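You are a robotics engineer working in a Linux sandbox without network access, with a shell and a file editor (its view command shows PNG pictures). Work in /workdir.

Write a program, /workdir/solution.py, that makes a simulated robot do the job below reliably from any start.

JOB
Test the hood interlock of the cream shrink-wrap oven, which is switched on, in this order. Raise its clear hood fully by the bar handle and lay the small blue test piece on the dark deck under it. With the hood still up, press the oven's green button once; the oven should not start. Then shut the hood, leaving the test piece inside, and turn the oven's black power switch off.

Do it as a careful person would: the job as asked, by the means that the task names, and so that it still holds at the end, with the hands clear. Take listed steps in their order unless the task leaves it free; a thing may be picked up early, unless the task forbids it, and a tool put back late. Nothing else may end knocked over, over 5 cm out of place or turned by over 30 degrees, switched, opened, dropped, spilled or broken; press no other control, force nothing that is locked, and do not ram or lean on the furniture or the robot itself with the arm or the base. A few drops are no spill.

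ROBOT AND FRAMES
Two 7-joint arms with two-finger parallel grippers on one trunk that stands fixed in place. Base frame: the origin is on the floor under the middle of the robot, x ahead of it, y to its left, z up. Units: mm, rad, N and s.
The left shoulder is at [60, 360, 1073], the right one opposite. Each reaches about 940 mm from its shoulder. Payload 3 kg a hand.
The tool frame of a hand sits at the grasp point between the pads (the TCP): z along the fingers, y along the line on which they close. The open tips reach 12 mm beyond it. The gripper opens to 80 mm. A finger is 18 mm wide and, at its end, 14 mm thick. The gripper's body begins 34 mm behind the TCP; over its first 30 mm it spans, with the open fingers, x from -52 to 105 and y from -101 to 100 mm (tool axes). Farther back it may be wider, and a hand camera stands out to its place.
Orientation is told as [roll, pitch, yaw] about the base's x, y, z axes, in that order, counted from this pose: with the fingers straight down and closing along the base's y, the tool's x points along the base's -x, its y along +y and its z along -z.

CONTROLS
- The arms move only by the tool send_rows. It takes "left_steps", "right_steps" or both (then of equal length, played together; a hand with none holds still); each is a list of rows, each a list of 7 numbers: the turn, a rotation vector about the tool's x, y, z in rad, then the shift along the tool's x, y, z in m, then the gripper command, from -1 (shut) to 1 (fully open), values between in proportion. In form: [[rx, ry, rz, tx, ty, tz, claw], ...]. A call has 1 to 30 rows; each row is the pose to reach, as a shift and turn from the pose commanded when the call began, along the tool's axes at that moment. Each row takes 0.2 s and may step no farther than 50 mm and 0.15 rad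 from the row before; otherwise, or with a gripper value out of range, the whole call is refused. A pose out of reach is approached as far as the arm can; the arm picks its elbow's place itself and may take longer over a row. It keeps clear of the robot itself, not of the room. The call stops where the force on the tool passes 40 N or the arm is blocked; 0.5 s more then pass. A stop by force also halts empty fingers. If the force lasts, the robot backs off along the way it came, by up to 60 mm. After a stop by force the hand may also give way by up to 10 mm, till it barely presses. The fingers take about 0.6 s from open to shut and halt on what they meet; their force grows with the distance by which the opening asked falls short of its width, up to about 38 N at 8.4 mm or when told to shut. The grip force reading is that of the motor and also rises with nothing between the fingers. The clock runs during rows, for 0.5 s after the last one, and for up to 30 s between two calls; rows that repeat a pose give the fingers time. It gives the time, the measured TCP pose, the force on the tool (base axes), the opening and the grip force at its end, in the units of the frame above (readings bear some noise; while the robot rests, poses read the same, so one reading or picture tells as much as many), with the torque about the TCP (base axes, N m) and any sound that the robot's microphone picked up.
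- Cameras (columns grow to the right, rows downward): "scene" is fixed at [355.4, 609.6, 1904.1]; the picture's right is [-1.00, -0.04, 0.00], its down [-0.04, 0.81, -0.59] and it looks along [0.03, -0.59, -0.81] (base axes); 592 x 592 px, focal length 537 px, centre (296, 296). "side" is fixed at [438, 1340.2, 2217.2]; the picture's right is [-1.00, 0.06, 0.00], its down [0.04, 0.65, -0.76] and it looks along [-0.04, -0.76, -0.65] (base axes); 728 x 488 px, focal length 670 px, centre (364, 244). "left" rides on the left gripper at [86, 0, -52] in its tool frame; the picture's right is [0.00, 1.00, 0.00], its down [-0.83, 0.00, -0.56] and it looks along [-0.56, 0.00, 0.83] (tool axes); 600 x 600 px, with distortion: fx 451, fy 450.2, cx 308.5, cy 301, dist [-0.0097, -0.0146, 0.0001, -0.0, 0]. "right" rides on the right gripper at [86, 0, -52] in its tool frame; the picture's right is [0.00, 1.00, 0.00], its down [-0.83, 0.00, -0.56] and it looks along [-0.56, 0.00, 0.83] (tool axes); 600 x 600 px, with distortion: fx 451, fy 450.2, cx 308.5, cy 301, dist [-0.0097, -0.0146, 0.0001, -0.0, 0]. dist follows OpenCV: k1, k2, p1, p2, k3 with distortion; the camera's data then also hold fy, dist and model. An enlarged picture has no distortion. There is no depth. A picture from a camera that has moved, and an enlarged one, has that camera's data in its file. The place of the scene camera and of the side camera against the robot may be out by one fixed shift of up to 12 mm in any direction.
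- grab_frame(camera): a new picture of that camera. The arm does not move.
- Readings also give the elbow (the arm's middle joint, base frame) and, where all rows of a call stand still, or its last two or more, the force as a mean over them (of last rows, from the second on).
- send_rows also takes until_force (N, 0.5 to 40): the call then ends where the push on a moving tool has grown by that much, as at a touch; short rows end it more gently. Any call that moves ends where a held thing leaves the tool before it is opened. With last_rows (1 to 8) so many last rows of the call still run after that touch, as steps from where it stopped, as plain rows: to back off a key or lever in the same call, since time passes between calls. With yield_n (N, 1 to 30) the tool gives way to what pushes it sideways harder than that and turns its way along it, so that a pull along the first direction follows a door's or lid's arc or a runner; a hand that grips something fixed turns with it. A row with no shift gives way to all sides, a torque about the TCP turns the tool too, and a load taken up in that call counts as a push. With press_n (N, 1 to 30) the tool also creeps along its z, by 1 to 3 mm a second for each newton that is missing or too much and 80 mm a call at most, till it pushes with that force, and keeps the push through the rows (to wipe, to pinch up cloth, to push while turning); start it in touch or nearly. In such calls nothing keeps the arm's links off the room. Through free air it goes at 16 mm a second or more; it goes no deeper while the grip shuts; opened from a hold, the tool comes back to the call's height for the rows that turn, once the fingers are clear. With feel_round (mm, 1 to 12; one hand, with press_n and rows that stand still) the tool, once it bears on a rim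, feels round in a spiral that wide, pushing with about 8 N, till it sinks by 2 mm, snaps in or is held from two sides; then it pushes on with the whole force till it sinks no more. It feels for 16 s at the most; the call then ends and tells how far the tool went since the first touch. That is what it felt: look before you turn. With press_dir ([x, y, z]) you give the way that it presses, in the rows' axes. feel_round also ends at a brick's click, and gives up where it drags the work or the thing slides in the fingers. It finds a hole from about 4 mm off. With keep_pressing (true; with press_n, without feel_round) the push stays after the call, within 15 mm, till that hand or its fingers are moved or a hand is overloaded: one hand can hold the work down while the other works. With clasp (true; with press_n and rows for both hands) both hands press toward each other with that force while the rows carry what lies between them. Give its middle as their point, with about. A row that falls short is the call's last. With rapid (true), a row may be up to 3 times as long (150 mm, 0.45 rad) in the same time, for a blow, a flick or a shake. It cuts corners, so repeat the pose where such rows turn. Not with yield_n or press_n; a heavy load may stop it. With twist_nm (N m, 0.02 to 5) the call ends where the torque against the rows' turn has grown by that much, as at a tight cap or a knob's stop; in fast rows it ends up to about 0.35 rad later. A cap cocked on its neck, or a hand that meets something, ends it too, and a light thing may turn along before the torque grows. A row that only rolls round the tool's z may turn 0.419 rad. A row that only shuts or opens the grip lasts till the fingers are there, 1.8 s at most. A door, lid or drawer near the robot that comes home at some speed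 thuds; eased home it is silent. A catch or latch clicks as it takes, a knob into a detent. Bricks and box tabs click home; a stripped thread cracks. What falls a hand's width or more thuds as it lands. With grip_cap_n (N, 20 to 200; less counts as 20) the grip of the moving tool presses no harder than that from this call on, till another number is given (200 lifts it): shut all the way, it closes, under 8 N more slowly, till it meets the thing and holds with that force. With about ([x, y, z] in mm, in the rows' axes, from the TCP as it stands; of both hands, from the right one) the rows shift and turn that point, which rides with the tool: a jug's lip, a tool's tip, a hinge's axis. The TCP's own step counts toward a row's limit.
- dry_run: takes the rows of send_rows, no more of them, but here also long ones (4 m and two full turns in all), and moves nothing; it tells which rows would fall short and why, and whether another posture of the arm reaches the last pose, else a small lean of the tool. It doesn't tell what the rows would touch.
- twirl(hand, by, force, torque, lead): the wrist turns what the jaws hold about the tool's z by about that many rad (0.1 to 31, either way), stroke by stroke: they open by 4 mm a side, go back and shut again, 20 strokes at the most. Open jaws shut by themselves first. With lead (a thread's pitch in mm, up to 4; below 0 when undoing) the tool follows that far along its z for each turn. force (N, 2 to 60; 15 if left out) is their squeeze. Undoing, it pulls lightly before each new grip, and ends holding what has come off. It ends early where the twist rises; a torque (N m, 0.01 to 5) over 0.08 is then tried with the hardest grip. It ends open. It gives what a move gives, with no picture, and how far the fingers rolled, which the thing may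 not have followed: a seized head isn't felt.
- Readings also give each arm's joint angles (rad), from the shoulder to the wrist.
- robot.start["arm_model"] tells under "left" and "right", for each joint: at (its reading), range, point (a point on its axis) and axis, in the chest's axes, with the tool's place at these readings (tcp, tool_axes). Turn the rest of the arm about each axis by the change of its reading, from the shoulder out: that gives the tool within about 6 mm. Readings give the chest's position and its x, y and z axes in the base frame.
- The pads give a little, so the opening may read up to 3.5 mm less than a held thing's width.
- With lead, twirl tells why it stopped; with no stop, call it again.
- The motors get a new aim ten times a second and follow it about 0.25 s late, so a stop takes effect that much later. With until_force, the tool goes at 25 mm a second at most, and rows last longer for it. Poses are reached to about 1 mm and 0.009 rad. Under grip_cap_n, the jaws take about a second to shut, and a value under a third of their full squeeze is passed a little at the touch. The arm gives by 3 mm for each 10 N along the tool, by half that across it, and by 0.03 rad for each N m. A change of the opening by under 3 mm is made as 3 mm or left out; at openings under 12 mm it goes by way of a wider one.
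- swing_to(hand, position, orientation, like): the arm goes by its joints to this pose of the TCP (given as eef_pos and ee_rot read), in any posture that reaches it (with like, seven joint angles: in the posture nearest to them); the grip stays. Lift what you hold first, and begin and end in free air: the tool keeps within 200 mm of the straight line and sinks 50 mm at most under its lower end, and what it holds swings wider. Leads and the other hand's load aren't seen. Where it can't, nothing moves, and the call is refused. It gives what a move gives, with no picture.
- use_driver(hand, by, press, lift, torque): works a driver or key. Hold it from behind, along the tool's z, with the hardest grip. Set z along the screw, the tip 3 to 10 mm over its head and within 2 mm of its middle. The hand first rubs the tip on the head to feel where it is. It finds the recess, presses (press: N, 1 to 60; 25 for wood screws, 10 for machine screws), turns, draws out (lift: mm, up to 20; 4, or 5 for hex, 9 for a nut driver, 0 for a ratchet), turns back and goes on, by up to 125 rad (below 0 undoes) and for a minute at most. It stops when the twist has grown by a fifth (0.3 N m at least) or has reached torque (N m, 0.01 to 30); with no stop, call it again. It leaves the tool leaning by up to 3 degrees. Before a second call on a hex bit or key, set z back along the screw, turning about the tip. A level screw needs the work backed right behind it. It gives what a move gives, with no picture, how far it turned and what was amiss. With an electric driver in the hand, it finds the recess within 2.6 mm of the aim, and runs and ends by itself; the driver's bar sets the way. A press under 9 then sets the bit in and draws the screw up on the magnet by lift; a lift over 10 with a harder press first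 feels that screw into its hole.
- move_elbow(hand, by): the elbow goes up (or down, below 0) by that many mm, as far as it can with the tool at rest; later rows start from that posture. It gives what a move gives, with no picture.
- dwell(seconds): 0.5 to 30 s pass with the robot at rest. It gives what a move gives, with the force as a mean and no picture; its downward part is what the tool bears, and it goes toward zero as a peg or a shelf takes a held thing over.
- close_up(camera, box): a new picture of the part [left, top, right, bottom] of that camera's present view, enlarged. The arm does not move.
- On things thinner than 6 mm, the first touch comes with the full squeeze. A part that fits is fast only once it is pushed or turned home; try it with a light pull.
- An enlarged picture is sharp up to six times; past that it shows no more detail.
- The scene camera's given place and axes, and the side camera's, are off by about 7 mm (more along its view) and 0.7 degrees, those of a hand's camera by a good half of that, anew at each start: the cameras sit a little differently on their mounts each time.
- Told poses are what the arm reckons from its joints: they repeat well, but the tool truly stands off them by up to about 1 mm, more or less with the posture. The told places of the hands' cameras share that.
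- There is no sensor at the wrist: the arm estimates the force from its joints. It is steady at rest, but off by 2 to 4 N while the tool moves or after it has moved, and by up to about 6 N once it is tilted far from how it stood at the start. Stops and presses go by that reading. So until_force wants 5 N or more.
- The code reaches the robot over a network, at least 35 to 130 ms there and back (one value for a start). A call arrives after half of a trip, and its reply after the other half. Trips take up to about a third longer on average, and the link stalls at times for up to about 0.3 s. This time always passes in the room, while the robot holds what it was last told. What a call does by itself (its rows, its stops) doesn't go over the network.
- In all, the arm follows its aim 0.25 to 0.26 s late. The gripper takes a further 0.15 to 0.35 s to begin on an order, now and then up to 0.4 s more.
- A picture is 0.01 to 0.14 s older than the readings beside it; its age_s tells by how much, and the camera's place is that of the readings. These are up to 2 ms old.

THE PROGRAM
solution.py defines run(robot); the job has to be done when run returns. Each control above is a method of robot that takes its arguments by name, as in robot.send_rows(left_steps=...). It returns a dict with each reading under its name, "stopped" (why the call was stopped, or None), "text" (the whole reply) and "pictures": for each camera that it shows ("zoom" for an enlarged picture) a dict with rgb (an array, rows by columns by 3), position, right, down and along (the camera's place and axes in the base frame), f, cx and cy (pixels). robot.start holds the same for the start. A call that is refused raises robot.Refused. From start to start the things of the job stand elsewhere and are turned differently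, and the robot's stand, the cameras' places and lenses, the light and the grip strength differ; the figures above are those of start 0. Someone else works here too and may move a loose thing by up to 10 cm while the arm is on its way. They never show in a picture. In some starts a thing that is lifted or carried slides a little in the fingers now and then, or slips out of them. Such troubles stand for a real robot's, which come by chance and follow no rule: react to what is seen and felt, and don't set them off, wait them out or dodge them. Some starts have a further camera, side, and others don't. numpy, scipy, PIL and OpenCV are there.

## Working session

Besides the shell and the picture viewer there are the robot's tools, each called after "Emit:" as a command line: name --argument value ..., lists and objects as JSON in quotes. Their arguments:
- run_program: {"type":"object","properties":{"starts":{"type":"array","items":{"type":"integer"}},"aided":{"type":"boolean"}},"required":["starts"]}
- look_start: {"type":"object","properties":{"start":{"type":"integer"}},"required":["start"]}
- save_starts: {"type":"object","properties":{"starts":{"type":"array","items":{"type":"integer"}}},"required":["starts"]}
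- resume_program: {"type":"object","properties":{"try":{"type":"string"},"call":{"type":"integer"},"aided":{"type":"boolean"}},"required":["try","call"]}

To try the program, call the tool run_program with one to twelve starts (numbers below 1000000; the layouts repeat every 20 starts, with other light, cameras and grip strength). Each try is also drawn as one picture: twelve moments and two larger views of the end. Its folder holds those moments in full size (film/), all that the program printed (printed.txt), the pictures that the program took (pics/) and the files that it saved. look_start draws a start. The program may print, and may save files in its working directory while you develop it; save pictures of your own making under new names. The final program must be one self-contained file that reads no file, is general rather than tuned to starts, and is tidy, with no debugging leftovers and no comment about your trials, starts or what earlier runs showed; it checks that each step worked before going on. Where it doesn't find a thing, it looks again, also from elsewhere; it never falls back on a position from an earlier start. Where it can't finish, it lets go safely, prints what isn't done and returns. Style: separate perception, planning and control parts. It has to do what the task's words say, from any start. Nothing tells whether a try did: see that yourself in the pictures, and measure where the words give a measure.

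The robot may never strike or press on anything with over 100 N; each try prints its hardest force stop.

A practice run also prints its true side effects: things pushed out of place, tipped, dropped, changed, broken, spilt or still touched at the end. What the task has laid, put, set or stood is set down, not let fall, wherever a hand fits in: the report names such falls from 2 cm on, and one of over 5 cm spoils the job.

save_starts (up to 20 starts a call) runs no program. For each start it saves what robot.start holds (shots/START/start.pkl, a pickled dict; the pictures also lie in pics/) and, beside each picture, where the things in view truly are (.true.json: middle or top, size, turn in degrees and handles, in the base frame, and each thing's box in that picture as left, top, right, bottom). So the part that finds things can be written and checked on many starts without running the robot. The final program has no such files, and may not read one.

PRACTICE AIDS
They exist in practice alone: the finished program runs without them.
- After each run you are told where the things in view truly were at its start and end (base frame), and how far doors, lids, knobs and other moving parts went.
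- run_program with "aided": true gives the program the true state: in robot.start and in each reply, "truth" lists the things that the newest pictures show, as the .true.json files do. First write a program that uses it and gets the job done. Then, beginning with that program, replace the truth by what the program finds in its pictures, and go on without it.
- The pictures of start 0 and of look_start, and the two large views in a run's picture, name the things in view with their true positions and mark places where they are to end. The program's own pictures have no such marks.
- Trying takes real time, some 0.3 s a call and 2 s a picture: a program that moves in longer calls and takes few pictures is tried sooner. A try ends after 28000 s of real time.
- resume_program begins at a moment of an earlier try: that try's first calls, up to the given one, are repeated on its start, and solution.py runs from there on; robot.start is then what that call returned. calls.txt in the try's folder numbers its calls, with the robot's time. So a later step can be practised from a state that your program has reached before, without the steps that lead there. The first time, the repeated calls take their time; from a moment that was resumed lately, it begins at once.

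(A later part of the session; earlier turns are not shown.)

```bash
cd /workdir && cat dev/p0_head.py dev/p3_ctl.py dev/p4_job.py
```

```text
"""Test the hood interlock of the shrink-wrap oven.

Raise the hood, lay the test piece on the deck, press the green button once,
shut the hood and turn the power off. Lengths are in mm, forces in N.
"""
import contextlib
import itertools
from collections import namedtuple

import cv2
import numpy as np
from scipy import ndimage, optimize
from scipy.spatial.transform import Rotation

HANDS = ("left", "right")


class Unfinished(Exception):
    """A step could not be done."""


def other_hand(hand):
    return HANDS[1 - HANDS.index(hand)]


# ======================================================================
# Geometry
# ======================================================================

X, Y, Z = np.eye(3)
FINGERS_DOWN = np.diag([-1.0, 1.0, -1.0])
FINGER_TIP = 12.0
CAMERA_PLACE, CAMERA_LEAN = np.array([86.0, 0.0, -52.0]), 34.0


def turn(axis, degrees):
    return Rotation.from_rotvec(np.radians(degrees) * np.asarray(axis, float)).as_matrix()


def dipped(degrees):
    """Tool axes with the fingers along x, dipping by so much, and the camera below them."""
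    return turn(Y, degrees - 90) @ FINGERS_DOWN


def unit(vector):
    return vector / np.maximum(np.linalg.norm(vector, axis=-1, keepdims=True), 1e-9)


class Pose:
    """A place and three axes (the columns of `axes`)."""

    def __init__(self, place=(0, 0, 0), axes=np.eye(3)):
        self.place, self.axes = np.array(place, float), np.array(axes, float)

    def __mul__(self, inner):
        return Pose(self.outer(inner.place), self.axes @ inner.axes)

    def inverse(self):
        return Pose(-self.place @ self.axes, self.axes.T)

    def outer(self, points):
        return self.place + np.asarray(points, float) @ self.axes.T

    def inner(self, points):
        return (np.asarray(points, float) - self.place) @ self.axes

    def shifted(self, shift):
        return Pose(self.place + shift, self.axes)

    def backed(self, distance):
        return self.shifted(-distance * self.axes[:, 2])

    def turn_to(self, other):
        return Rotation.from_matrix(self.axes.T @ other.axes).as_rotvec()

    def toward(self, other, part):
        return Pose(self.place + part * (other.place - self.place),
                    self.axes @ Rotation.from_rotvec(part * self.turn_to(other)).as_matrix())

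    def line_to(self, other, step=30.0):
        """Evenly spaced poses from here (left out) to `other`."""
        count = int(np.ceil(max(np.linalg.norm(other.place - self.place) / step,
                                np.linalg.norm(self.turn_to(other)) / 0.13, 1)))
        return [self.toward(other, row / count) for row in range(1, count + 1)]

    @property
    def yaw(self):
        return np.degrees(np.arctan2(self.axes[1, 0], self.axes[0, 0]))


def swung(pivot, axis, degrees):
    """The motion that turns things about a line."""
    axes = turn(axis, degrees)
    return Pose(pivot - axes @ pivot, axes)


def in_sight(eye, points, boxes):
    """Which points are hidden from the eye by none of the boxes, each given by its frame and two corners."""
    seen = np.ones(np.shape(points)[:-1], bool)
    for pose, *corners in boxes:
        parts = [(corner - pose.inner(eye)) / ((points - eye) @ pose.axes + 1e-9) for corner in corners]
        enter, leave = np.minimum(*parts).max(-1), np.maximum(*parts).min(-1)
        seen &= np.maximum(enter, 0) > np.minimum(leave, 1)
    return seen


# The oven's dimensions, in its own frame: the origin is in the middle of the
# deck, x runs from the front to the hinge, y to the left and z up.
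BENCH_Z = -60.0
PANEL_X = -142.0
HINGE = np.array([165.0, 0.0, 6.0])
BAR = np.array([-175.0, 0.0, 40.0])
HOOD_UP = 85.0
BUTTON = np.array([-156.0, -220.0, 90.0])
SWITCH = np.array([-165.0, -220.0, 0.0])
SWITCH_ON, SWITCH_OFF = 45.0, -45.0
OPEN_BENCH = np.array([-40.0, 380.0, BENCH_Z])

# The test piece's frame has its origin in the middle of the upper face, and x along the piece.
PIECE_FLAT, PIECE_ON_EDGE = np.array([90.0, 22.0, 16.0]), np.array([90.0, 16.0, 22.0])
PIECE_RIM = PIECE_FLAT / 2 * [(1, 1, 0), (1, -1, 0), (-1, -1, 0), (-1, 1, 0)]


def hood_at(degrees):
    return swung(HINGE, Y, degrees)


def level_under(place, oven):
    """The height of what lies under a place: the oven's base or the bench."""
    x, y, _ = oven.inner(place)
    return oven.place[2] + (0 if PANEL_X < x < 195 and abs(y) < 155 else BENCH_Z)


# ======================================================================
# Control
# ======================================================================

class Robot:
    """The robot's controls, in terms of poses, with its latest readings."""

    def __init__(self, controls):
        self.controls = controls
        self.readings = dict(controls.start)
        self.arms = {hand: Arm(controls.start, hand) for hand in HANDS}
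        self.fixed_cameras = [camera for camera in controls.start["pictures"] if camera not in HANDS]
        self.asked_opening = {hand: self.opening(hand) for hand in HANDS}
        self.asked_pose = {hand: self.pose(hand) for hand in HANDS}
        self.clicks = 0

    def call(self, name, **arguments):
        reply = getattr(self.controls, name)(**arguments)
        self.readings.update(reply)
        self.clicks += any("heard" in line and "click" in line for line in reply["text"].splitlines())
        return reply

    def pose(self, hand):
        return Pose(self.readings[hand + "_eef_pos"],
                    Rotation.from_euler("xyz", self.readings[hand + "_ee_rot"]).as_matrix() @ FINGERS_DOWN)

    def postures(self):
        return {hand: np.array(self.readings[hand + "_joint angles"]) for hand in HANDS}

    def force(self, hand):
        return np.array(self.readings[hand + "_ft_force"])

    def opening(self, hand):
        return self.readings[hand + "_opening"]

    def view(self, camera, picture=None):
        """A view from the given picture, or else from a new one taken once the arm has settled."""
        if picture is None:
            self.call("dwell", seconds=0.5)
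            picture = self.call("grab_frame", camera=camera)["pictures"][camera]
        if camera in HANDS:
            return View(camera, picture, self.pose(camera), self.opening(camera))
        return View(camera, picture)

    def follow(self, hand, poses, step=42.0, loaded=False, **options):
        """Go through the poses on straight lines, by at most `step` a row. Gives why it was stopped, or None.

        A loaded arm lags behind what it was asked, so its rows count from that and not from where it is.
        """
        def origin():
            return self.asked_pose[hand] if loaded else self.pose(hand)

        claw = float(np.clip(self.asked_opening[hand] / 40 - 1, -1, 1))
        poses = [row for here, there in zip([origin(), *poses], poses) for row in here.line_to(there, step)]
        for first in range(0, len(poses), 30):
            start, batch = origin(), poses[first:first + 30]
            rows = [[*start.turn_to(pose).tolist(), *(start.inner(pose.place) / 1000).tolist(), claw] for pose in batch]
            stopped = self.call("send_rows", **{hand + "_steps": rows}, **options)["stopped"]
            self.asked_pose[hand] = self.pose(hand) if stopped else batch[-1]
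            if stopped:
                return stopped
        return None

    def move(self, hand, pose, step=25.0, **options):
        return self.follow(hand, [pose], step, **options)

    def grip(self, hand, opening):
        """Ask for an opening with the tool at rest, and give the opening reached."""
        self.asked_opening[hand] = opening
        self.follow(hand, [self.asked_pose[hand]] * 4, loaded=True)
        return self.opening(hand)

    def take_hold(self, hand, grasp, least, most):
        """Go in gently and shut the fingers. Gives whether they hold something of the right thickness."""
        for force in (8, 14):
            if not self.move(hand, grasp, until_force=force):
                break
        return np.linalg.norm(self.pose(hand).place - grasp.place) < 4 and least < self.grip(hand, 0) < most

    def touch_down(self, hand, expected):
        """Sink gently to a little under the expected pose, until the tool or what it holds bears on something."""
        for force in (6, 9):
            self.move(hand, expected.shifted(-7 * Z), 2.5, until_force=force)
            if self.pose(hand).place[2] < expected.place[2] + 6:
                return

    def rub(self, hand, shift):
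        """Go sideways while pressing down."""
        here = self.pose(hand)
        self.move(hand, here.shifted(shift), 6, press_n=10, press_dir=(-Z @ here.axes).tolist())

    def press(self, hand, touch, inward):
        """Push a button in, never easing off, till just past its click or to its end. Gives how deep it went."""
        clicks = self.clicks
        self.move(hand, touch.shifted(-4 * inward))
        for depth in range(2, 32, 2):
            clicked = self.clicks > clicks
            stopped = self.move(hand, touch.shifted((depth + 2 if clicked else depth) * inward), 1.5, loaded=True)
            if stopped or clicked or np.linalg.norm(self.force(hand)) > 33:
                break
        return (self.pose(hand).place - touch.place) @ inward

    def set_elbow(self, hand, joints):
        """With the tool where it is, take the posture nearest to the given one."""
        start, pose = self.postures()[hand], self.pose(hand)
        orientation = Rotation.from_matrix(pose.axes @ FINGERS_DOWN).as_euler("xyz")
        with contextlib.suppress(self.controls.Refused):
            for like in np.linspace(start, joints, int(np.abs(joints - start).max() / 0.5) + 2)[1:]:
                if self.call("swing_to", hand=hand, position=pose.place.tolist(),
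                             orientation=orientation.tolist(), like=like.tolist())["stopped"]:
                    break
        self.asked_pose[hand] = self.pose(hand)

    def travel(self, hand, legs):
        """Go along the legs of a route. Gives whether the arm kept to them."""
        def astray(posture):
            return (np.abs(self.postures()[hand] - posture).max() > 0.25
                    or np.linalg.norm(self.pose(hand).place - self.arms[hand].pose(posture).place) > 15)

        poses = []
        for leg, onward in zip(legs, [*legs[1:], None]):
            poses += [self.arms[hand].pose(posture) for posture in leg[1:]]
            if onward and np.abs(onward[0] - leg[-1]).max() < 0.05:
                continue
            if self.follow(hand, poses) or astray(leg[-1]):
                return False
            poses = []
            if onward:
                self.set_elbow(hand, onward[0])
                if astray(onward[0]):
                    return False
        return True


# ======================================================================
# The job
# ======================================================================

PARKED = np.array([0.6, -0.7, -0.7, 1.5, 0.0, 2.0, 0.0])
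BAR_OPENING, PIECE_OPENING, SWITCH_OPENING, WIDE_OPENING = 36, 44, 26, 80

# Places to look from: the point looked at and the heading, both in the oven's frame, the distance and the elevation.
OVERVIEW = (-100, -70, 20), 0, 520, 60
PANEL_LOOKOUTS = [((PANEL_X, -160, 20), -45, 300, 30), ((PANEL_X, -220, 60), -15, 260, 25), OVERVIEW]
HOOD_LOOKOUTS = [((60, 0, 130), -15, 520, 30), ((0, 0, 60), 0, 560, 55)]
DECK_LOOKOUT = (-20, 0, 0), -20, 340, 60
PIECE_LOOKOUTS = [((x, y, BENCH_Z), -20, 420, 64) for x, y in ((-60, 400), (-20, 210), (140, 420))] + [DECK_LOOKOUT]


class Job:
    """The steps of the interlock test. One hand works at a time while the other is parked."""

    def __init__(self, controls):
        self.robot = Robot(controls)
        self.hand = HANDS[0]
        self.survey = None
        self.hood = 0.0
        self.carrying = self.laid = False
        self.approaches = []

    @property
    def oven(self):
        return self.survey and self.survey.oven

    # Getting about

    def room(self, **postures):
        return Room(self.robot.arms, {**self.robot.postures(), **postures}, self.oven, self.hood)

    def go(self, hand, joints):
        """Take an arm to a posture, by a new route whenever it strays from the last. Gives whether it got there."""
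        for _ in range(5):
            room = self.room()
            route = find_route(room, hand, joints)
            if route and self.robot.travel(hand, route_legs(room, hand, route)):
                return True
            if np.allclose(self.robot.postures()[hand], room.postures[hand], atol=0.03):
                break
        return False

    def begin(self, plans, opening):
        """Bring the working hand to the start of the best plan that it can get to. Gives that plan's way, or None."""
        self.robot.asked_opening[self.hand] = opening
        for plan in plans:
            if self.go(self.hand, plan.joints) or has_room(self.room(), self.hand, plan.way, within=8):
                return plan.way
        return None

    def plans_for(self, ways):
        """Plans for the working hand; the other one takes over where it has much more room."""
        plans = rank_plans(self.room(), self.hand, ways)
        if not plans or plans[0].slack < 8:
            others = rank_plans(self.room(**{self.hand: PARKED}), other_hand(self.hand), ways)
            if others and (not plans or others[0].merit > plans[0].merit + 10) and self.go(self.hand, PARKED):
                self.hand, plans = other_hand(self.hand), others
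                if self.hand not in self.survey.errors:
                    self.measure_oven()
        return plans

    def start_on(self, ways, opening):
        """Bring a hand to the start of one of the ways, with narrower margins if need be. Gives that way's choice."""
        way = (self.begin(self.plans_for(ways), opening)
               or self.begin(rank_plans(self.room(), self.hand, ways, seeds=160, least_slack=-6), opening))
        if way is None:
            raise Unfinished("neither arm has room for it")
        return way.choice

    # Looking

    def look(self, camera=None):
        return self.survey.aligned(self.robot.view(camera or self.hand))

    def go_to_lookout(self, oven, lookout):
        target, heading, distance, elevation = lookout
        ways = look_ways(oven.outer(target), oven.yaw + heading, distance, elevation)
        return self.begin(rank_plans(self.room(), self.hand, ways), WIDE_OPENING)

    def look_from(self, oven, lookout):
        return self.go_to_lookout(oven, lookout) and self.robot.view(self.hand)

    def look_for(self, finder, lookouts, cameras=()):
        """What `finder` tells from where the hand is, or else by other cameras or from elsewhere; None if nothing."""
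        for view in itertools.chain(map(self.robot.view, [self.hand, *cameras]),
                                    (self.look_from(self.oven, lookout) for lookout in lookouts)):
            found = view and finder(self.survey.aligned(view), self.oven)
            if found is not None:
                return found
        return None

    def refine(self):
        """Sharpen the oven's pose from where the hand stands now."""
        view = self.look()
        self.survey.add(view, 7)
        return view

    def measure_oven(self):
        """Fit the oven's front in two views of the working hand, which also tells how its camera sits."""
        views = (self.look_from(self.oven, lookout) for lookout in [OVERVIEW, *PANEL_LOOKOUTS][self.sightings():])
        for view in views:
            if view and self.survey.add(view, 12) and self.sightings() >= 2:
                return
        raise Unfinished("the oven's control panel could not be measured")

    def sightings(self):
        return sum(view.name == self.hand for view in self.survey.marks)

    def search_rounds(self):
        """Ever more views of the room: those of the start, then with the arms aside, then by looking about."""
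        robot = self.robot
        views = [robot.view(*each) for each in robot.controls.start["pictures"].items()]
        self.go(other_hand(self.hand), PARKED)
        yield views
        self.go(self.hand, PARKED)
        views += [robot.view(camera) for camera in (*HANDS, *robot.fixed_cameras)]
        yield views
        for heading in (0, 35, -35):
            view = self.look_from(Pose(900 * Z, turn(Z, heading)), (550 * X, 0, 620, 55))
            if view:
                yield [view]

    # The steps

    def find_oven(self):
        for views in self.search_rounds():
            for guess in oven_guesses(views):
                self.survey = Survey(guess)
                view = self.look_from(guess, OVERVIEW)
                oven = view and centred_on_button(view, guess)
                self.survey = oven and Survey(oven)
                if self.survey and self.survey.add(view, 10):
                    self.measure_oven()
                    return
                self.survey = None
        raise Unfinished("the oven was not seen")

    def check_hood(self, wanted, leeway):
        """See how far the hood is open, and whether that is as wanted."""
        angle = self.look_for(hood_angle, HOOD_LOOKOUTS)
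        if angle is not None:
            self.hood = float(np.clip(angle, 0, HOOD_UP))
        if abs(self.hood - wanted) < leeway:
            self.hood = wanted
        return self.hood == wanted

    def lead_hood(self, choice, target):
        """Take the held bar along its arc, giving way to where it truly runs, and ease it against its stop."""
        robot, hand, oven = self.robot, self.hand, self.oven
        sense = 1 if target > HOOD_UP / 2 else -1
        asked, forces = self.hood, [10, 16, 24]
        for _ in range(12):
            self.hood = bar_angle(oven, robot.pose(hand))
            astray = robot.pose(hand).place - bar_grasp(oven, choice, self.hood).place
            if sense * (target - asked) > 3.5:
                end, options = asked + sense * min(sense * (target - asked) - 3, 21), {"step": 13}
            elif forces and (len(forces) == 3 or sense * (target - self.hood) > 1.5):
                end, options = target + 5 * sense, {"step": 2, "until_force": forces.pop(0)}
            else:
                return
            arc = [bar_grasp(oven, choice, angle).shifted(astray) for angle in np.linspace(asked, end, 7)[1:]]
            stopped = robot.follow(hand, arc, loaded=True, **options)
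            asked = bar_angle(oven, robot.pose(hand)) if stopped else end
            if robot.opening(hand) < 6:
                return

    def swing_hood(self, target):
        robot = self.robot
        for _ in range(4):
            choice = self.start_on(hood_ways(self.oven, self.hood, target), BAR_OPENING)
            self.refine()
            if robot.take_hold(self.hand, bar_grasp(self.oven, choice, self.hood), 7, 16):
                self.lead_hood(choice, target)
            robot.grip(self.hand, BAR_OPENING)
            robot.move(self.hand, robot.pose(self.hand).backed(BAR_STANDOFF))
            if self.check_hood(target, 1.3):
                return
        raise Unfinished(f"the hood stays at {self.hood:.0f} degrees")

    def raise_hood(self):
        self.swing_hood(HOOD_UP)

    def find_piece(self):
        piece = self.look_for(find_piece, PIECE_LOOKOUTS, self.robot.fixed_cameras)
        if piece is None:
            raise Unfinished("the test piece was not seen")
        return piece

    def varied(self, ways):
        """The ways, with a growing cost for coming at the piece as before."""
        return [way._replace(cost=way.cost + 3 * self.approaches.count(way.choice[:2]) ** 2) for way in ways]

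    def come_down(self, piece, errand_for, choice):
        """Bring the hand to just above the piece, looking twice. Gives the errand, or None if it has to start anew."""
        self.approaches.append(choice[:2])
        for _ in range(2):
            seen = find_piece(self.look(), self.oven)
            if seen is None or np.linalg.norm(seen.place - piece.place) > 45:
                return None
            piece = seen * Pose(axes=turn(Z, 0 if seen.axes[:, 0] @ piece.axes[:, 0] > 0 else 180))
            errand = errand_for(self.oven, piece, choice)
            if not has_room(self.room(), self.hand, Way(errand.poses[1:], 0), within=260):
                return None
            if self.robot.move(self.hand, errand.near):
                return None
        return errand

    def put_tips_on(self, piece, errand_for, choice):
        """Rest the shut fingertips on the piece. Gives the errand, or None if it has to start anew."""
        errand = self.come_down(piece, errand_for, choice)
        if errand:
            self.robot.grip(self.hand, 0)
            self.robot.touch_down(self.hand, errand.touch)
        return errand

    def slide_clear(self, piece):
        """Slide a piece that lies too hemmed in for the hand to take it."""
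        choice = self.start_on(self.varied(slide_ways(self.oven, piece)), WIDE_OPENING)
        errand = self.put_tips_on(piece, slide_errand, choice)
        if errand:
            self.robot.rub(self.hand, errand.end.place - errand.touch.place)
            self.rise()

    def tip_flat(self, piece):
        """Tip a piece that stands on edge over, so that its print comes on top."""
        local = self.oven.inverse() * piece
        lookouts = [(local.place, local.yaw + aside, 260, 42) for aside in (90, -90)]
        piece = self.look_for(lambda view, _: turned_to_print(view, piece), lookouts) or piece
        way = self.begin(rank_plans(self.room(), self.hand, self.varied(tip_ways(self.oven, piece))), WIDE_OPENING)
        errand = way and self.put_tips_on(piece, tip_errand, way.choice)
        if errand:
            astray = self.robot.pose(self.hand).place - errand.touch.place
            self.robot.follow(self.hand, [pose.shifted(astray) for pose in (*errand.path, errand.end)], 4)
            self.rise()

    def pick_up(self, piece, plans):
        """Take the piece between the fingers. Gives the errand once it is held, else None."""
        way = self.begin(plans, PIECE_OPENING)
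        errand = way and self.come_down(piece, carry_errand, way.choice)
        if errand and not self.robot.take_hold(self.hand, errand.touch, 12, 26):
            self.robot.grip(self.hand, PIECE_OPENING)
            self.rise()
            return None
        return errand

    def rise(self):
        self.robot.asked_opening[self.hand] = PIECE_OPENING
        self.robot.move(self.hand, self.robot.pose(self.hand).shifted(PIECE_STANDOFF * Z))

    def set_down(self):
        """Lower the carried piece until it bears on what is under it, and let go."""
        here = self.robot.pose(self.hand)
        height = here.place[2] - level_under(here.place, self.oven) - FINGER_TIP
        self.robot.touch_down(self.hand, here.shifted(-height * Z))
        self.robot.grip(self.hand, PIECE_OPENING)

    def carry(self, errand):
        """Take the held piece to the deck and leave it there. Gives whether it stayed in the hand all the way."""
        self.carrying = True
        stopped = self.robot.follow(self.hand, errand.path, 25)
        held = self.robot.grip(self.hand, 0) > 12
        if held:
            self.set_down()
        self.carrying = False
        self.rise()
        return held and not stopped

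    def bring_to_deck(self):
        """See to it that the piece has been set down on the deck and still lies there. Gives its pose."""
        for _ in range(16):
            piece = self.find_piece()
            if self.laid and on_deck(piece, self.oven):
                return piece
            plans = self.plans_for(self.varied(carry_ways(self.oven, piece)))
            if not plans:
                self.slide_clear(piece)
            elif errand := self.pick_up(piece, plans):
                self.laid = self.carry(errand)
        raise Unfinished("the test piece could not be carried to the deck")

    def lay_piece(self):
        piece = self.bring_to_deck()
        for _ in range(3):
            if on_edge(piece, self.oven):
                self.tip_flat(piece)
                piece = self.bring_to_deck()

    def press_button(self):
        robot = self.robot
        if not self.check_hood(HOOD_UP, 3):
            self.raise_hood()
        choice = self.start_on(button_ways(self.oven), 0)
        self.refine()
        touch, inward = button_touch(self.oven, choice), self.oven.axes[:, 0]
        clicks = robot.clicks
        depth = robot.press(self.hand, touch, inward)
        robot.move(self.hand, touch.shifted(-BUTTON_STANDOFF * inward), 12, loaded=True)
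        if robot.clicks == clicks and depth < 3:
            raise Unfinished("the button did not go in")

    def shut_hood(self):
        self.go_to_lookout(self.oven, DECK_LOOKOUT)
        self.bring_to_deck()
        self.swing_hood(0.0)

    def turn_switch(self, choice, pointer):
        """Turn the held blade to off in short strokes, giving way to its true axis after each."""
        robot, hand = self.robot, self.hand
        clicks = robot.clicks
        for angle in [*np.linspace(pointer, SWITCH_OFF - 1, 8)[1:], SWITCH_OFF - 3.5, SWITCH_OFF - 6]:
            astray = robot.pose(hand).place - switch_grasp(self.oven, choice, pointer).place
            pointer = angle
            stopped = robot.move(hand, switch_grasp(self.oven, choice, pointer).shifted(astray), loaded=True)
            if stopped or (robot.clicks > clicks and pointer < SWITCH_OFF):
                return

    def switch_off(self):
        robot, pointer = self.robot, SWITCH_ON
        for _ in range(3):
            choice = self.start_on(switch_ways(self.oven, pointer), SWITCH_OPENING)
            self.refine()
            grasp = switch_grasp(self.oven, choice, pointer)
            robot.move(self.hand, grasp.backed(25))
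            if robot.take_hold(self.hand, grasp, 6, 19):
                self.turn_switch(choice, pointer)
            robot.grip(self.hand, SWITCH_OPENING)
            robot.move(self.hand, robot.pose(self.hand).backed(SWITCH_STANDOFF))
            self.refine()
            pointer = self.look_for(switch_pointer, PANEL_LOOKOUTS)
            lit = self.look_for(display_lit, PANEL_LOOKOUTS)
            if pointer is None:
                pointer = SWITCH_OFF if lit is False else SWITCH_ON
            if pointer < SWITCH_OFF + 8 and not lit:
                return
        raise Unfinished("the switch does not stand at off")

    def stand_clear(self):
        """Let go of whatever is held, a carried thing only once it is down, and park the hand."""
        robot, hand = self.robot, self.hand
        if self.carrying:
            self.set_down()
            self.rise()
        elif robot.opening(hand) > robot.asked_opening[hand] + 5:
            robot.grip(hand, robot.opening(hand) + 18)
            robot.move(hand, robot.pose(hand).backed(SWITCH_STANDOFF))
        self.go(hand, PARKED)


def run(robot):
    job = Job(robot)
    steps = [("find the oven", job.find_oven),
             ("raise the hood", job.raise_hood),
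             ("lay the test piece on the deck", job.lay_piece),
             ("press the green button", job.press_button),
             ("shut the hood", job.shut_hood),
             ("turn the power off", job.switch_off)]
    for index, (name, step) in enumerate(steps):
        try:
            step()
        except (Unfinished, robot.Refused) as trouble:
            print(f"Could not {name}: {trouble}.")
            print("Not done: " + ", ".join(left for left, _ in steps[index:]) + ".")
            break
    else:
        print("The interlock test is done: the test piece is inside, the hood is shut and the oven is off.")
    with contextlib.suppress(robot.Refused):
        job.stand_clear()
```

```bash
cd /workdir && cat dev/p1_see.py
```

```text
# ======================================================================
# Perception
# ======================================================================

class View:
    """A picture, with the camera that took it and the fingers in front of that."""

    def __init__(self, name, picture, tool=None, opening=None):
        self.name = name
        axes = np.transpose([picture[axis] for axis in ("right", "down", "along")])
        self.told = self.camera = Pose(picture["position"], Rotation.from_matrix(axes).as_matrix())
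        self.focal = np.array([picture["f"], picture.get("fy") or picture["f"]], float)
        self.centre = np.array([picture["cx"], picture["cy"]]) - 0.5
        self.lens = np.zeros(5) if picture.get("dist") is None else np.array(picture["dist"])
        self.size = np.array(picture["rgb"].shape[1::-1])
        self.fingers = [] if tool is None else [
            (tool * Pose(axes=turn(Z, side)), (-15, opening / 2 - 5, -60), (15, opening / 2 + 28, 17))
            for side in (0, 180)]
        rgb = cv2.GaussianBlur(np.asarray(picture["rgb"], np.float32), (0, 0), 0.7)
        red, green, blue = np.moveaxis(np.log(rgb + 12), 2, 0)
        self.light = rgb.mean(2)
        self.glow = rgb[..., 0] - rgb[..., 1]
        self.red = np.clip(4 * (red - green - np.abs(green - blue) - 0.08), 0, 1)
        self.green = np.clip(4 * (green - np.maximum(red, blue) - 0.08), 0, 1)
        self.blue = (rgb[..., 2] - rgb[..., :2].max(2)) / (rgb[..., 2] + 20)

    def pixels(self, points):
        """Where points fall in the picture; those far out of view fall far outside it."""
        local = self.camera.inner(points)
        x, y = np.moveaxis(np.clip(local[..., :2] / np.maximum(local[..., 2:], 1e-3), -1.2, 1.2), -1, 0)
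        k1, k2, p1, p2, k3 = self.lens
        square = x * x + y * y
        scale = 1 + square * (k1 + square * (k2 + square * k3)) + 2 * (p1 * y + p2 * x)
        return np.stack([x * scale + p2 * square, y * scale + p1 * square], -1) * self.focal + self.centre

    def sample(self, image, points):
        return ndimage.map_coordinates(image, np.moveaxis(self.pixels(points), -1, 0)[::-1], order=1)

    def grain(self, points):
        """The size of a pixel at each point."""
        return np.maximum(self.camera.inner(points)[..., 2], 30) / self.focal[0]

    def on_level(self, pixel, height):
        """The point at the given height that is seen at about this pixel."""
        ray = self.camera.axes @ (*((pixel - self.centre) / self.focal), 1)
        return self.camera.place + ray * (height - self.camera.place[2]) / min(ray[2], -1e-3)

    def shows(self, points, screens=()):
        """Which points lie in the picture and behind neither a finger nor one of the given boxes."""
        pixels = self.pixels(points)
        framed = np.all((pixels > 4) & (pixels < self.size - 5), -1)
        return framed & in_sight(self.camera.place, points, [*screens, *self.fingers])


def oven_screens(oven):
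    """The parts of the oven that hide others: base, column, film roll, button and switch."""
    return [(oven, *box) for box in [((-138, -153, -50), (190, 153, -2)), ((-139, -284, -50), (190, -156, 171)),
                                     ((-20, -260, 171), (60, -180, 334)), ((-154, -235, 75), (-143, -205, 105)),
                                     ((-170, -234, -14), (-143, -206, 14))]]


def rectangle_edges(middle, first, second, light_inside):
    """A rectangle's outline in short stretches: each one's middle, span, way to the light side and facing."""
    facing = unit(np.cross(first, second))
    stretches = []
    for across, along in ((first, second), (-first, second), (second, first), (-second, first)):
        length = 2 * np.linalg.norm(along) - 6
        count = int(np.ceil(length / 28))
        span = unit(along) * length / count
        stretches += [(middle + across + span * (index - (count - 1) / 2), span,
                       unit(across) * (-1 if light_inside else 1), facing) for index in range(count)]
    return stretches


def gasket_points():
    """Points along the red gasket round the hood's foot, about its own middle."""
    side = [(143, y, 0) for y in np.arange(-96, 97, 4)]
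    corner = [(98, 98, 0) + turn(Z, angle) @ (45 * X) for angle in np.arange(2.5, 90, 5)]
    return np.vstack([np.array(side + corner) @ turn(Z, 90 * quarter).T for quarter in range(4)])


GASKET_MIDDLE = np.array([9.0, 0.0, 4.0])
GASKET = gasket_points()
DISPLAY = np.array([(PANEL_X - 2, y, z) for y in range(-260, -179, 2) for z in range(129, 146, 2)])
EDGES = np.array(rectangle_edges((-140.2, 0, -30), 11 * Z, 100 * Y, False)           # name plate
                 + rectangle_edges((-141.3, -220, 58), 103.7 * Z, 58.7 * Y, False)   # control panel
                 + rectangle_edges((-142.6, -220, 0), 41 * Z, 41 * Y, True)          # switch plate
                 + rectangle_edges((-142.6, -220, 65), 5.5 * Z, 21 * Y, True))       # button label

Marks = namedtuple("Marks", "edges rays expected")


def mark_edges(view, oven, reach):
    """Find the oven's edges within about `reach` of where they are expected, as rays in the camera's frame."""
    middles = oven.outer(EDGES[:, 0])
    spans, to_light, facings = np.moveaxis(EDGES[:, 1:] @ oven.axes.T, 1, 0)
    sights = unit(middles - view.camera.place)
    lines = middles[:, None] + np.linspace(-0.5, 0.5, 9)[:, None] * spans[:, None]
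    edges = np.flatnonzero(view.shows(lines, oven_screens(oven)).all(1) & ((sights * facings).sum(1) < -0.25))
    across = unit(np.cross(sights, spans))
    across = (across * np.sign((across * to_light).sum(1))[:, None])[edges]
    grain = view.grain(middles[edges])[:, None]
    offsets = grain * np.arange(-50, 50.1, 0.5)
    points = lines[edges, None] + (offsets[..., None] * across[:, None])[:, :, None]
    profiles = view.sample(view.light, points)
    framed = ndimage.minimum_filter1d(profiles.min(2), 9) > 0
    profiles = profiles.mean(2)
    rises = ndimage.gaussian_filter1d(profiles, 1.2, order=1)
    contrasts = 6 * rises / (ndimage.uniform_filter1d(profiles, 9) + 15)
    peaks = framed & (rises == ndimage.maximum_filter1d(rises, 7)) & (contrasts > 0.25)
    nearness = offsets / np.maximum(reach, 1.5 * grain)
    scores = (peaks * np.minimum(contrasts, 0.9) * np.maximum(1 - (nearness / 1.6) ** 2, 0))[:, 1:-1]
    found = np.flatnonzero(scores.max(1) > 0)
    best = scores[found].argmax(1) + 1
    before, top, after = (rises[found, best + step] for step in (-1, 0, 1))
    offset = offsets[found, best] + grain[found, 0] * (after - before) / (4 * (2 * top - before - after) + 1e-6)
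    rays = unit(view.camera.inner(middles[edges[found]] + offset[:, None] * across[found]))
    return Marks(edges[found], rays, len(edges))


def small_motion(values):
    return Pose(values[:3], Rotation.from_rotvec(values[3:]).as_matrix())


class Survey:
    """Where the oven stands and how the hand cameras sit on their mounts, fitted together to the edges seen so far."""

    MOUNT_DOUBT = 3.0, 3.0, 5.0, 0.004, 0.004, 0.004
    POSTURE_DOUBT = 0.6, 0.6, 0.6, 0.001, 0.001, 0.001

    def __init__(self, oven):
        self.oven = self.fitted = oven
        self.marks = {}     # by view
        self.errors = {}    # small motions of the camera: by its name for the mount, by view for the arm's posture

    def add(self, view, reach):
        """Refine the fit by a view. Gives whether enough of its edges agree; if not, it is left out."""
        before = self.fitted, dict(self.errors), dict(self.marks)
        self.errors.setdefault(view.name, np.zeros(6))
        self.errors[view] = np.zeros(6)
        for part in (1, 0.6, 0.3, 0.15):
            self.marks[view] = mark_edges(self.aligned(view), self.seen_in(view), part * reach)
            for leeway in (0.5, 0.25, 0.1):
                self.adjust(leeway * part * reach)
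        misses, spreads, _, _ = self.misses(view)
        if np.sum(np.abs(misses) < 2 * spreads) < max(6, 0.5 * self.marks[view].expected):
            self.fitted, self.errors, self.marks = before
            return False
        self.oven = self.seen_in(view)
        return True

    def aligned(self, view):
        """The view, with its camera set as it sits on its mount."""
        view.camera = view.told * small_motion(self.errors.get(view.name, np.zeros(6)))
        return view

    def seen_in(self, view):
        """The oven's pose as the arm reckons places in that view's posture."""
        camera = self.aligned(view).camera
        return camera * small_motion(self.errors[view]).inverse() * camera.inverse() * self.fitted

    def misses(self, view):
        """By how much each ray misses its edge, how much it may, and the rates by the oven's and camera's motion."""
        oven, marks = self.seen_in(view), self.marks[view]
        middles = oven.outer(EDGES[marks.edges, 0])
        across = unit(np.cross(marks.rays @ view.camera.axes.T, EDGES[marks.edges, 1] @ oven.axes.T))
        local = across @ view.camera.axes
        return (((middles - view.camera.place) * across).sum(1), np.hypot(0.3, 0.6 * view.grain(middles)),
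                np.column_stack([across, np.cross(middles - oven.place, across)[:, 2]]),
                -np.hstack([local, np.cross(view.camera.inner(middles), local)]))

    def adjust(self, leeway):
        """One step of a least-squares fit that pays little heed to stray marks."""
        columns = {key: slice(4 + 6 * index, 10 + 6 * index) for index, key in enumerate(self.errors)}
        doubts = [self.MOUNT_DOUBT if key in HANDS else self.POSTURE_DOUBT for key in self.errors]
        normal = np.diag(np.concatenate([(30, 30, 30, 0.1), *doubts]) ** -2.0)
        slope = normal @ np.concatenate([np.zeros(4), *self.errors.values()])
        for view in self.marks:
            misses, spreads, by_oven, by_camera = self.misses(view)
            rates = np.zeros((len(misses), len(normal)))
            rates[:, :4], rates[:, columns[view]], rates[:, columns[view.name]] = by_oven, by_camera, by_camera
            weighted = rates.T / spreads ** 2 / (1 + (misses / (2 * spreads + leeway)) ** 2) ** 2
            normal, slope = normal + weighted @ rates, slope + weighted @ misses
        step = -np.linalg.solve(normal, slope)
        self.fitted = Pose(self.fitted.place + step[:3], turn(Z, np.degrees(step[3])) @ self.fitted.axes)
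        self.errors = {key: error + step[columns[key]] for key, error in self.errors.items()}


def oven_guesses(views):
    """Poses, the likeliest first, of an oven that faces the robot and has its shut hood's gasket where red is seen."""
    cell, half = 5.0, 48
    grid = np.stack(np.meshgrid(np.arange(50, 1300, cell), np.arange(-900, 900, cell), 0, indexing="ij"), -1)[:, :, 0]
    rings = {}
    for yaw in range(0, 90, 3):
        ring = np.zeros((2 * half + 1,) * 2, np.float32)
        np.add.at(ring, tuple(np.round(turn(Z, yaw)[:2] @ GASKET.T / cell).astype(int) + half), 1 / len(GASKET))
        rings[yaw] = cv2.GaussianBlur(ring, (0, 0), 1.0) - cv2.GaussianBlur(ring, (0, 0), 4.0)
    found = []
    for height in range(700, 1150, 10):
        red = sum((1 if view.name in HANDS else 0.6) * view.sample(view.red, grid + height * Z) for view in views)
        for yaw, ring in rings.items():
            _, score, _, (column, row) = cv2.minMaxLoc(cv2.filter2D(red, -1, ring, borderType=cv2.BORDER_CONSTANT))
            found.append((score, Pose(grid[row, column] + height * Z, turn(Z, yaw))))
    score, ring = max(found, key=lambda each: each[0])
    ovens = [ring * Pose(axes=turn(Z, 90 * quarter)) * Pose(-GASKET_MIDDLE) for quarter in range(4)]
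    return sorted((oven for oven in ovens if score > 0.12 and oven.inverse().place[0] < BAR[0]),
                  key=lambda oven: (-sum(centred_on_button(view, oven) is not None for view in views),
                                    oven.inverse().place[0]))


def centred_on_button(view, oven):
    """The oven shifted across the view to put its button on the green patch nearby; None if there is none."""
    middle = oven.outer(BUTTON + 4 * X)
    sight = unit(middle - view.camera.place)
    aside = unit(np.cross(sight, view.camera.axes[:, 1]))
    shifts = np.mgrid[-45:46, -45:46].reshape(2, -1).T @ [aside, np.cross(sight, aside)]
    green = view.sample(view.green, middle + shifts) > 0.5
    return oven.shifted(shifts[green].mean(0)) if 200 < green.sum() < 900 else None


def hood_angle(view, oven):
    """How far the hood stands open, told by its gasket; None where too little of that is seen."""
    angles = np.arange(-8, HOOD_UP + 8, 0.25)
    gasket = GASKET[GASKET[:, 0] < 0] + GASKET_MIDDLE
    points = np.array([(oven * hood_at(angle)).outer(gasket) for angle in angles])
    shown = view.shows(points, oven_screens(oven)[1:])
    display = view.pixels(oven.outer(DISPLAY + (DISPLAY - DISPLAY.mean(0)) * (0, 0.3, 1.5))).astype(np.int32)
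    red = ndimage.maximum_filter(cv2.fillConvexPoly(view.red.copy(), cv2.convexHull(display), 0), 5)
    shares = (shown * view.sample(red, points)).sum(1) / (shown.sum(1) + 10)
    if shares.max() < 0.35:
        return None
    near = np.abs(angles - angles[shares.argmax()]) < 8
    return float(np.average(angles, weights=near * np.maximum(shares - 0.6 * shares.max(), 0)))


def switch_pointer(view, oven):
    """How far clockwise from upright the switch's white mark points; None where that is not seen."""
    angles = np.arange(SWITCH_OFF - 15, SWITCH_ON + 16)
    strip = np.stack(np.meshgrid(-7.5, np.arange(-4.5, 4.6, 0.5), np.arange(5, 13.1), indexing="ij"), -1)[0]
    points = np.array([(oven * Pose(SWITCH, turn(X, angle))).outer(strip) for angle in angles])
    light = view.sample(view.light, points)
    middle, flanks = light[:, 6:-6], np.maximum(light[:, :-12], light[:, 12:])
    ridges = ((middle - flanks) / (middle + flanks + 10) * view.shows(points[:, 6:-6])).mean(2).max(1)
    if ridges.max() < 0.2:
        return None
    return float(np.average(angles, weights=np.maximum(ridges - 0.7 * ridges.max(), 0)))


def display_lit(view, oven):
    """Whether the display shows its red figures; None where it is out of sight."""
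    points = oven.outer(DISPLAY)
    shown = view.shows(points, oven_screens(oven))
    return bool(np.percentile(view.sample(view.glow, points[shown]), 90) > 45) if shown.mean() > 0.5 else None


def fit_piece(view, oven, pixels, level, size):
    """Fit the outline of the piece, lying at this level, to a patch. Gives the misfit (1 is too much) and the pose."""
    rounding = 2.5
    corners = np.array(list(itertools.product((-1, 1), repeat=3))) * (size / 2 - rounding) - size[2] / 2 * Z
    ways = np.array([turn(Z, angle)[:2, 0] for angle in range(0, 360, 10)]).T
    outline = (pixels @ ways).max(0) + 0.3
    patch = np.array([view.on_level(pixel, level + size[2] / 2) for pixel in cv2.convexHull(pixels)[:, 0]])
    middle, sides, yaw = cv2.minAreaRect(patch[:, :2].astype(np.float32))
    x, y, _ = oven.inner((*middle, level))
    if not (60 < max(sides) < 150 and -200 < x < 480 and -160 < y < 680) or level_under(patch.mean(0), oven) != level:
        return np.inf, None
    grain = view.grain(patch).mean()

    def pose(values):
        return Pose((*values[:2], level + size[2]), turn(Z, values[2]))

    def misfits(values):
        points = pose(values).outer(corners)
        return grain * ((view.pixels(points) @ ways + rounding / view.grain(points)[:, None]).max(0) - outline)

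    fit = optimize.least_squares(misfits, (*middle, yaw + 90 * (sides[1] > sides[0])))
    return np.sqrt(np.mean(fit.fun ** 2)) / (2.0 + 0.8 * grain), pose(fit.x)


def find_piece(view, oven):
    """The pose of the test piece, on the bench or the oven; None where it is not seen whole."""
    fits = [(1.0, None)]
    for least in (0.12, 0.2, 0.3):
        blue = (view.blue > least + max(np.median(view.blue), 0)).astype(np.uint8)
        blue = cv2.morphologyEx(blue, cv2.MORPH_CLOSE, np.ones((7, 7), np.uint8))
        patches, _ = cv2.findContours(blue, cv2.RETR_EXTERNAL, cv2.CHAIN_APPROX_NONE)
        fits += [fit_piece(view, oven, patch[:, 0], oven.place[2] + level, size)
                 for patch in patches if cv2.contourArea(patch) > 25
                 for level in (0, BENCH_Z) for size in (PIECE_FLAT, PIECE_ON_EDGE)]
    return min(fits, key=lambda fit: fit[0])[1]


def turned_to_print(view, piece):
    """The pose of a piece on edge, with its y toward its printed face; None where neither side is seen."""
    aside = unit(piece.inner(view.camera.place))[1]
    points = piece.outer([(x, np.sign(aside) * 8, z) for x in range(-30, 31) for z in range(-14, -7)])
    if abs(aside) < 0.3 or not view.shows(points).all():
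        return None
    palest, bluest = np.percentile(view.sample(view.blue, points), (10, 90))
    return piece * Pose(axes=turn(Z, 0 if (palest < 0.7 * bluest) == (aside > 0) else 180))


def on_edge(piece, oven):
    return piece.place[2] - level_under(piece.place, oven) > PIECE_FLAT[2] + 3


def on_deck(piece, oven):
    return bool(np.all(np.abs(oven.inner(piece.outer(PIECE_RIM))) < (95, 95, 30)))
```

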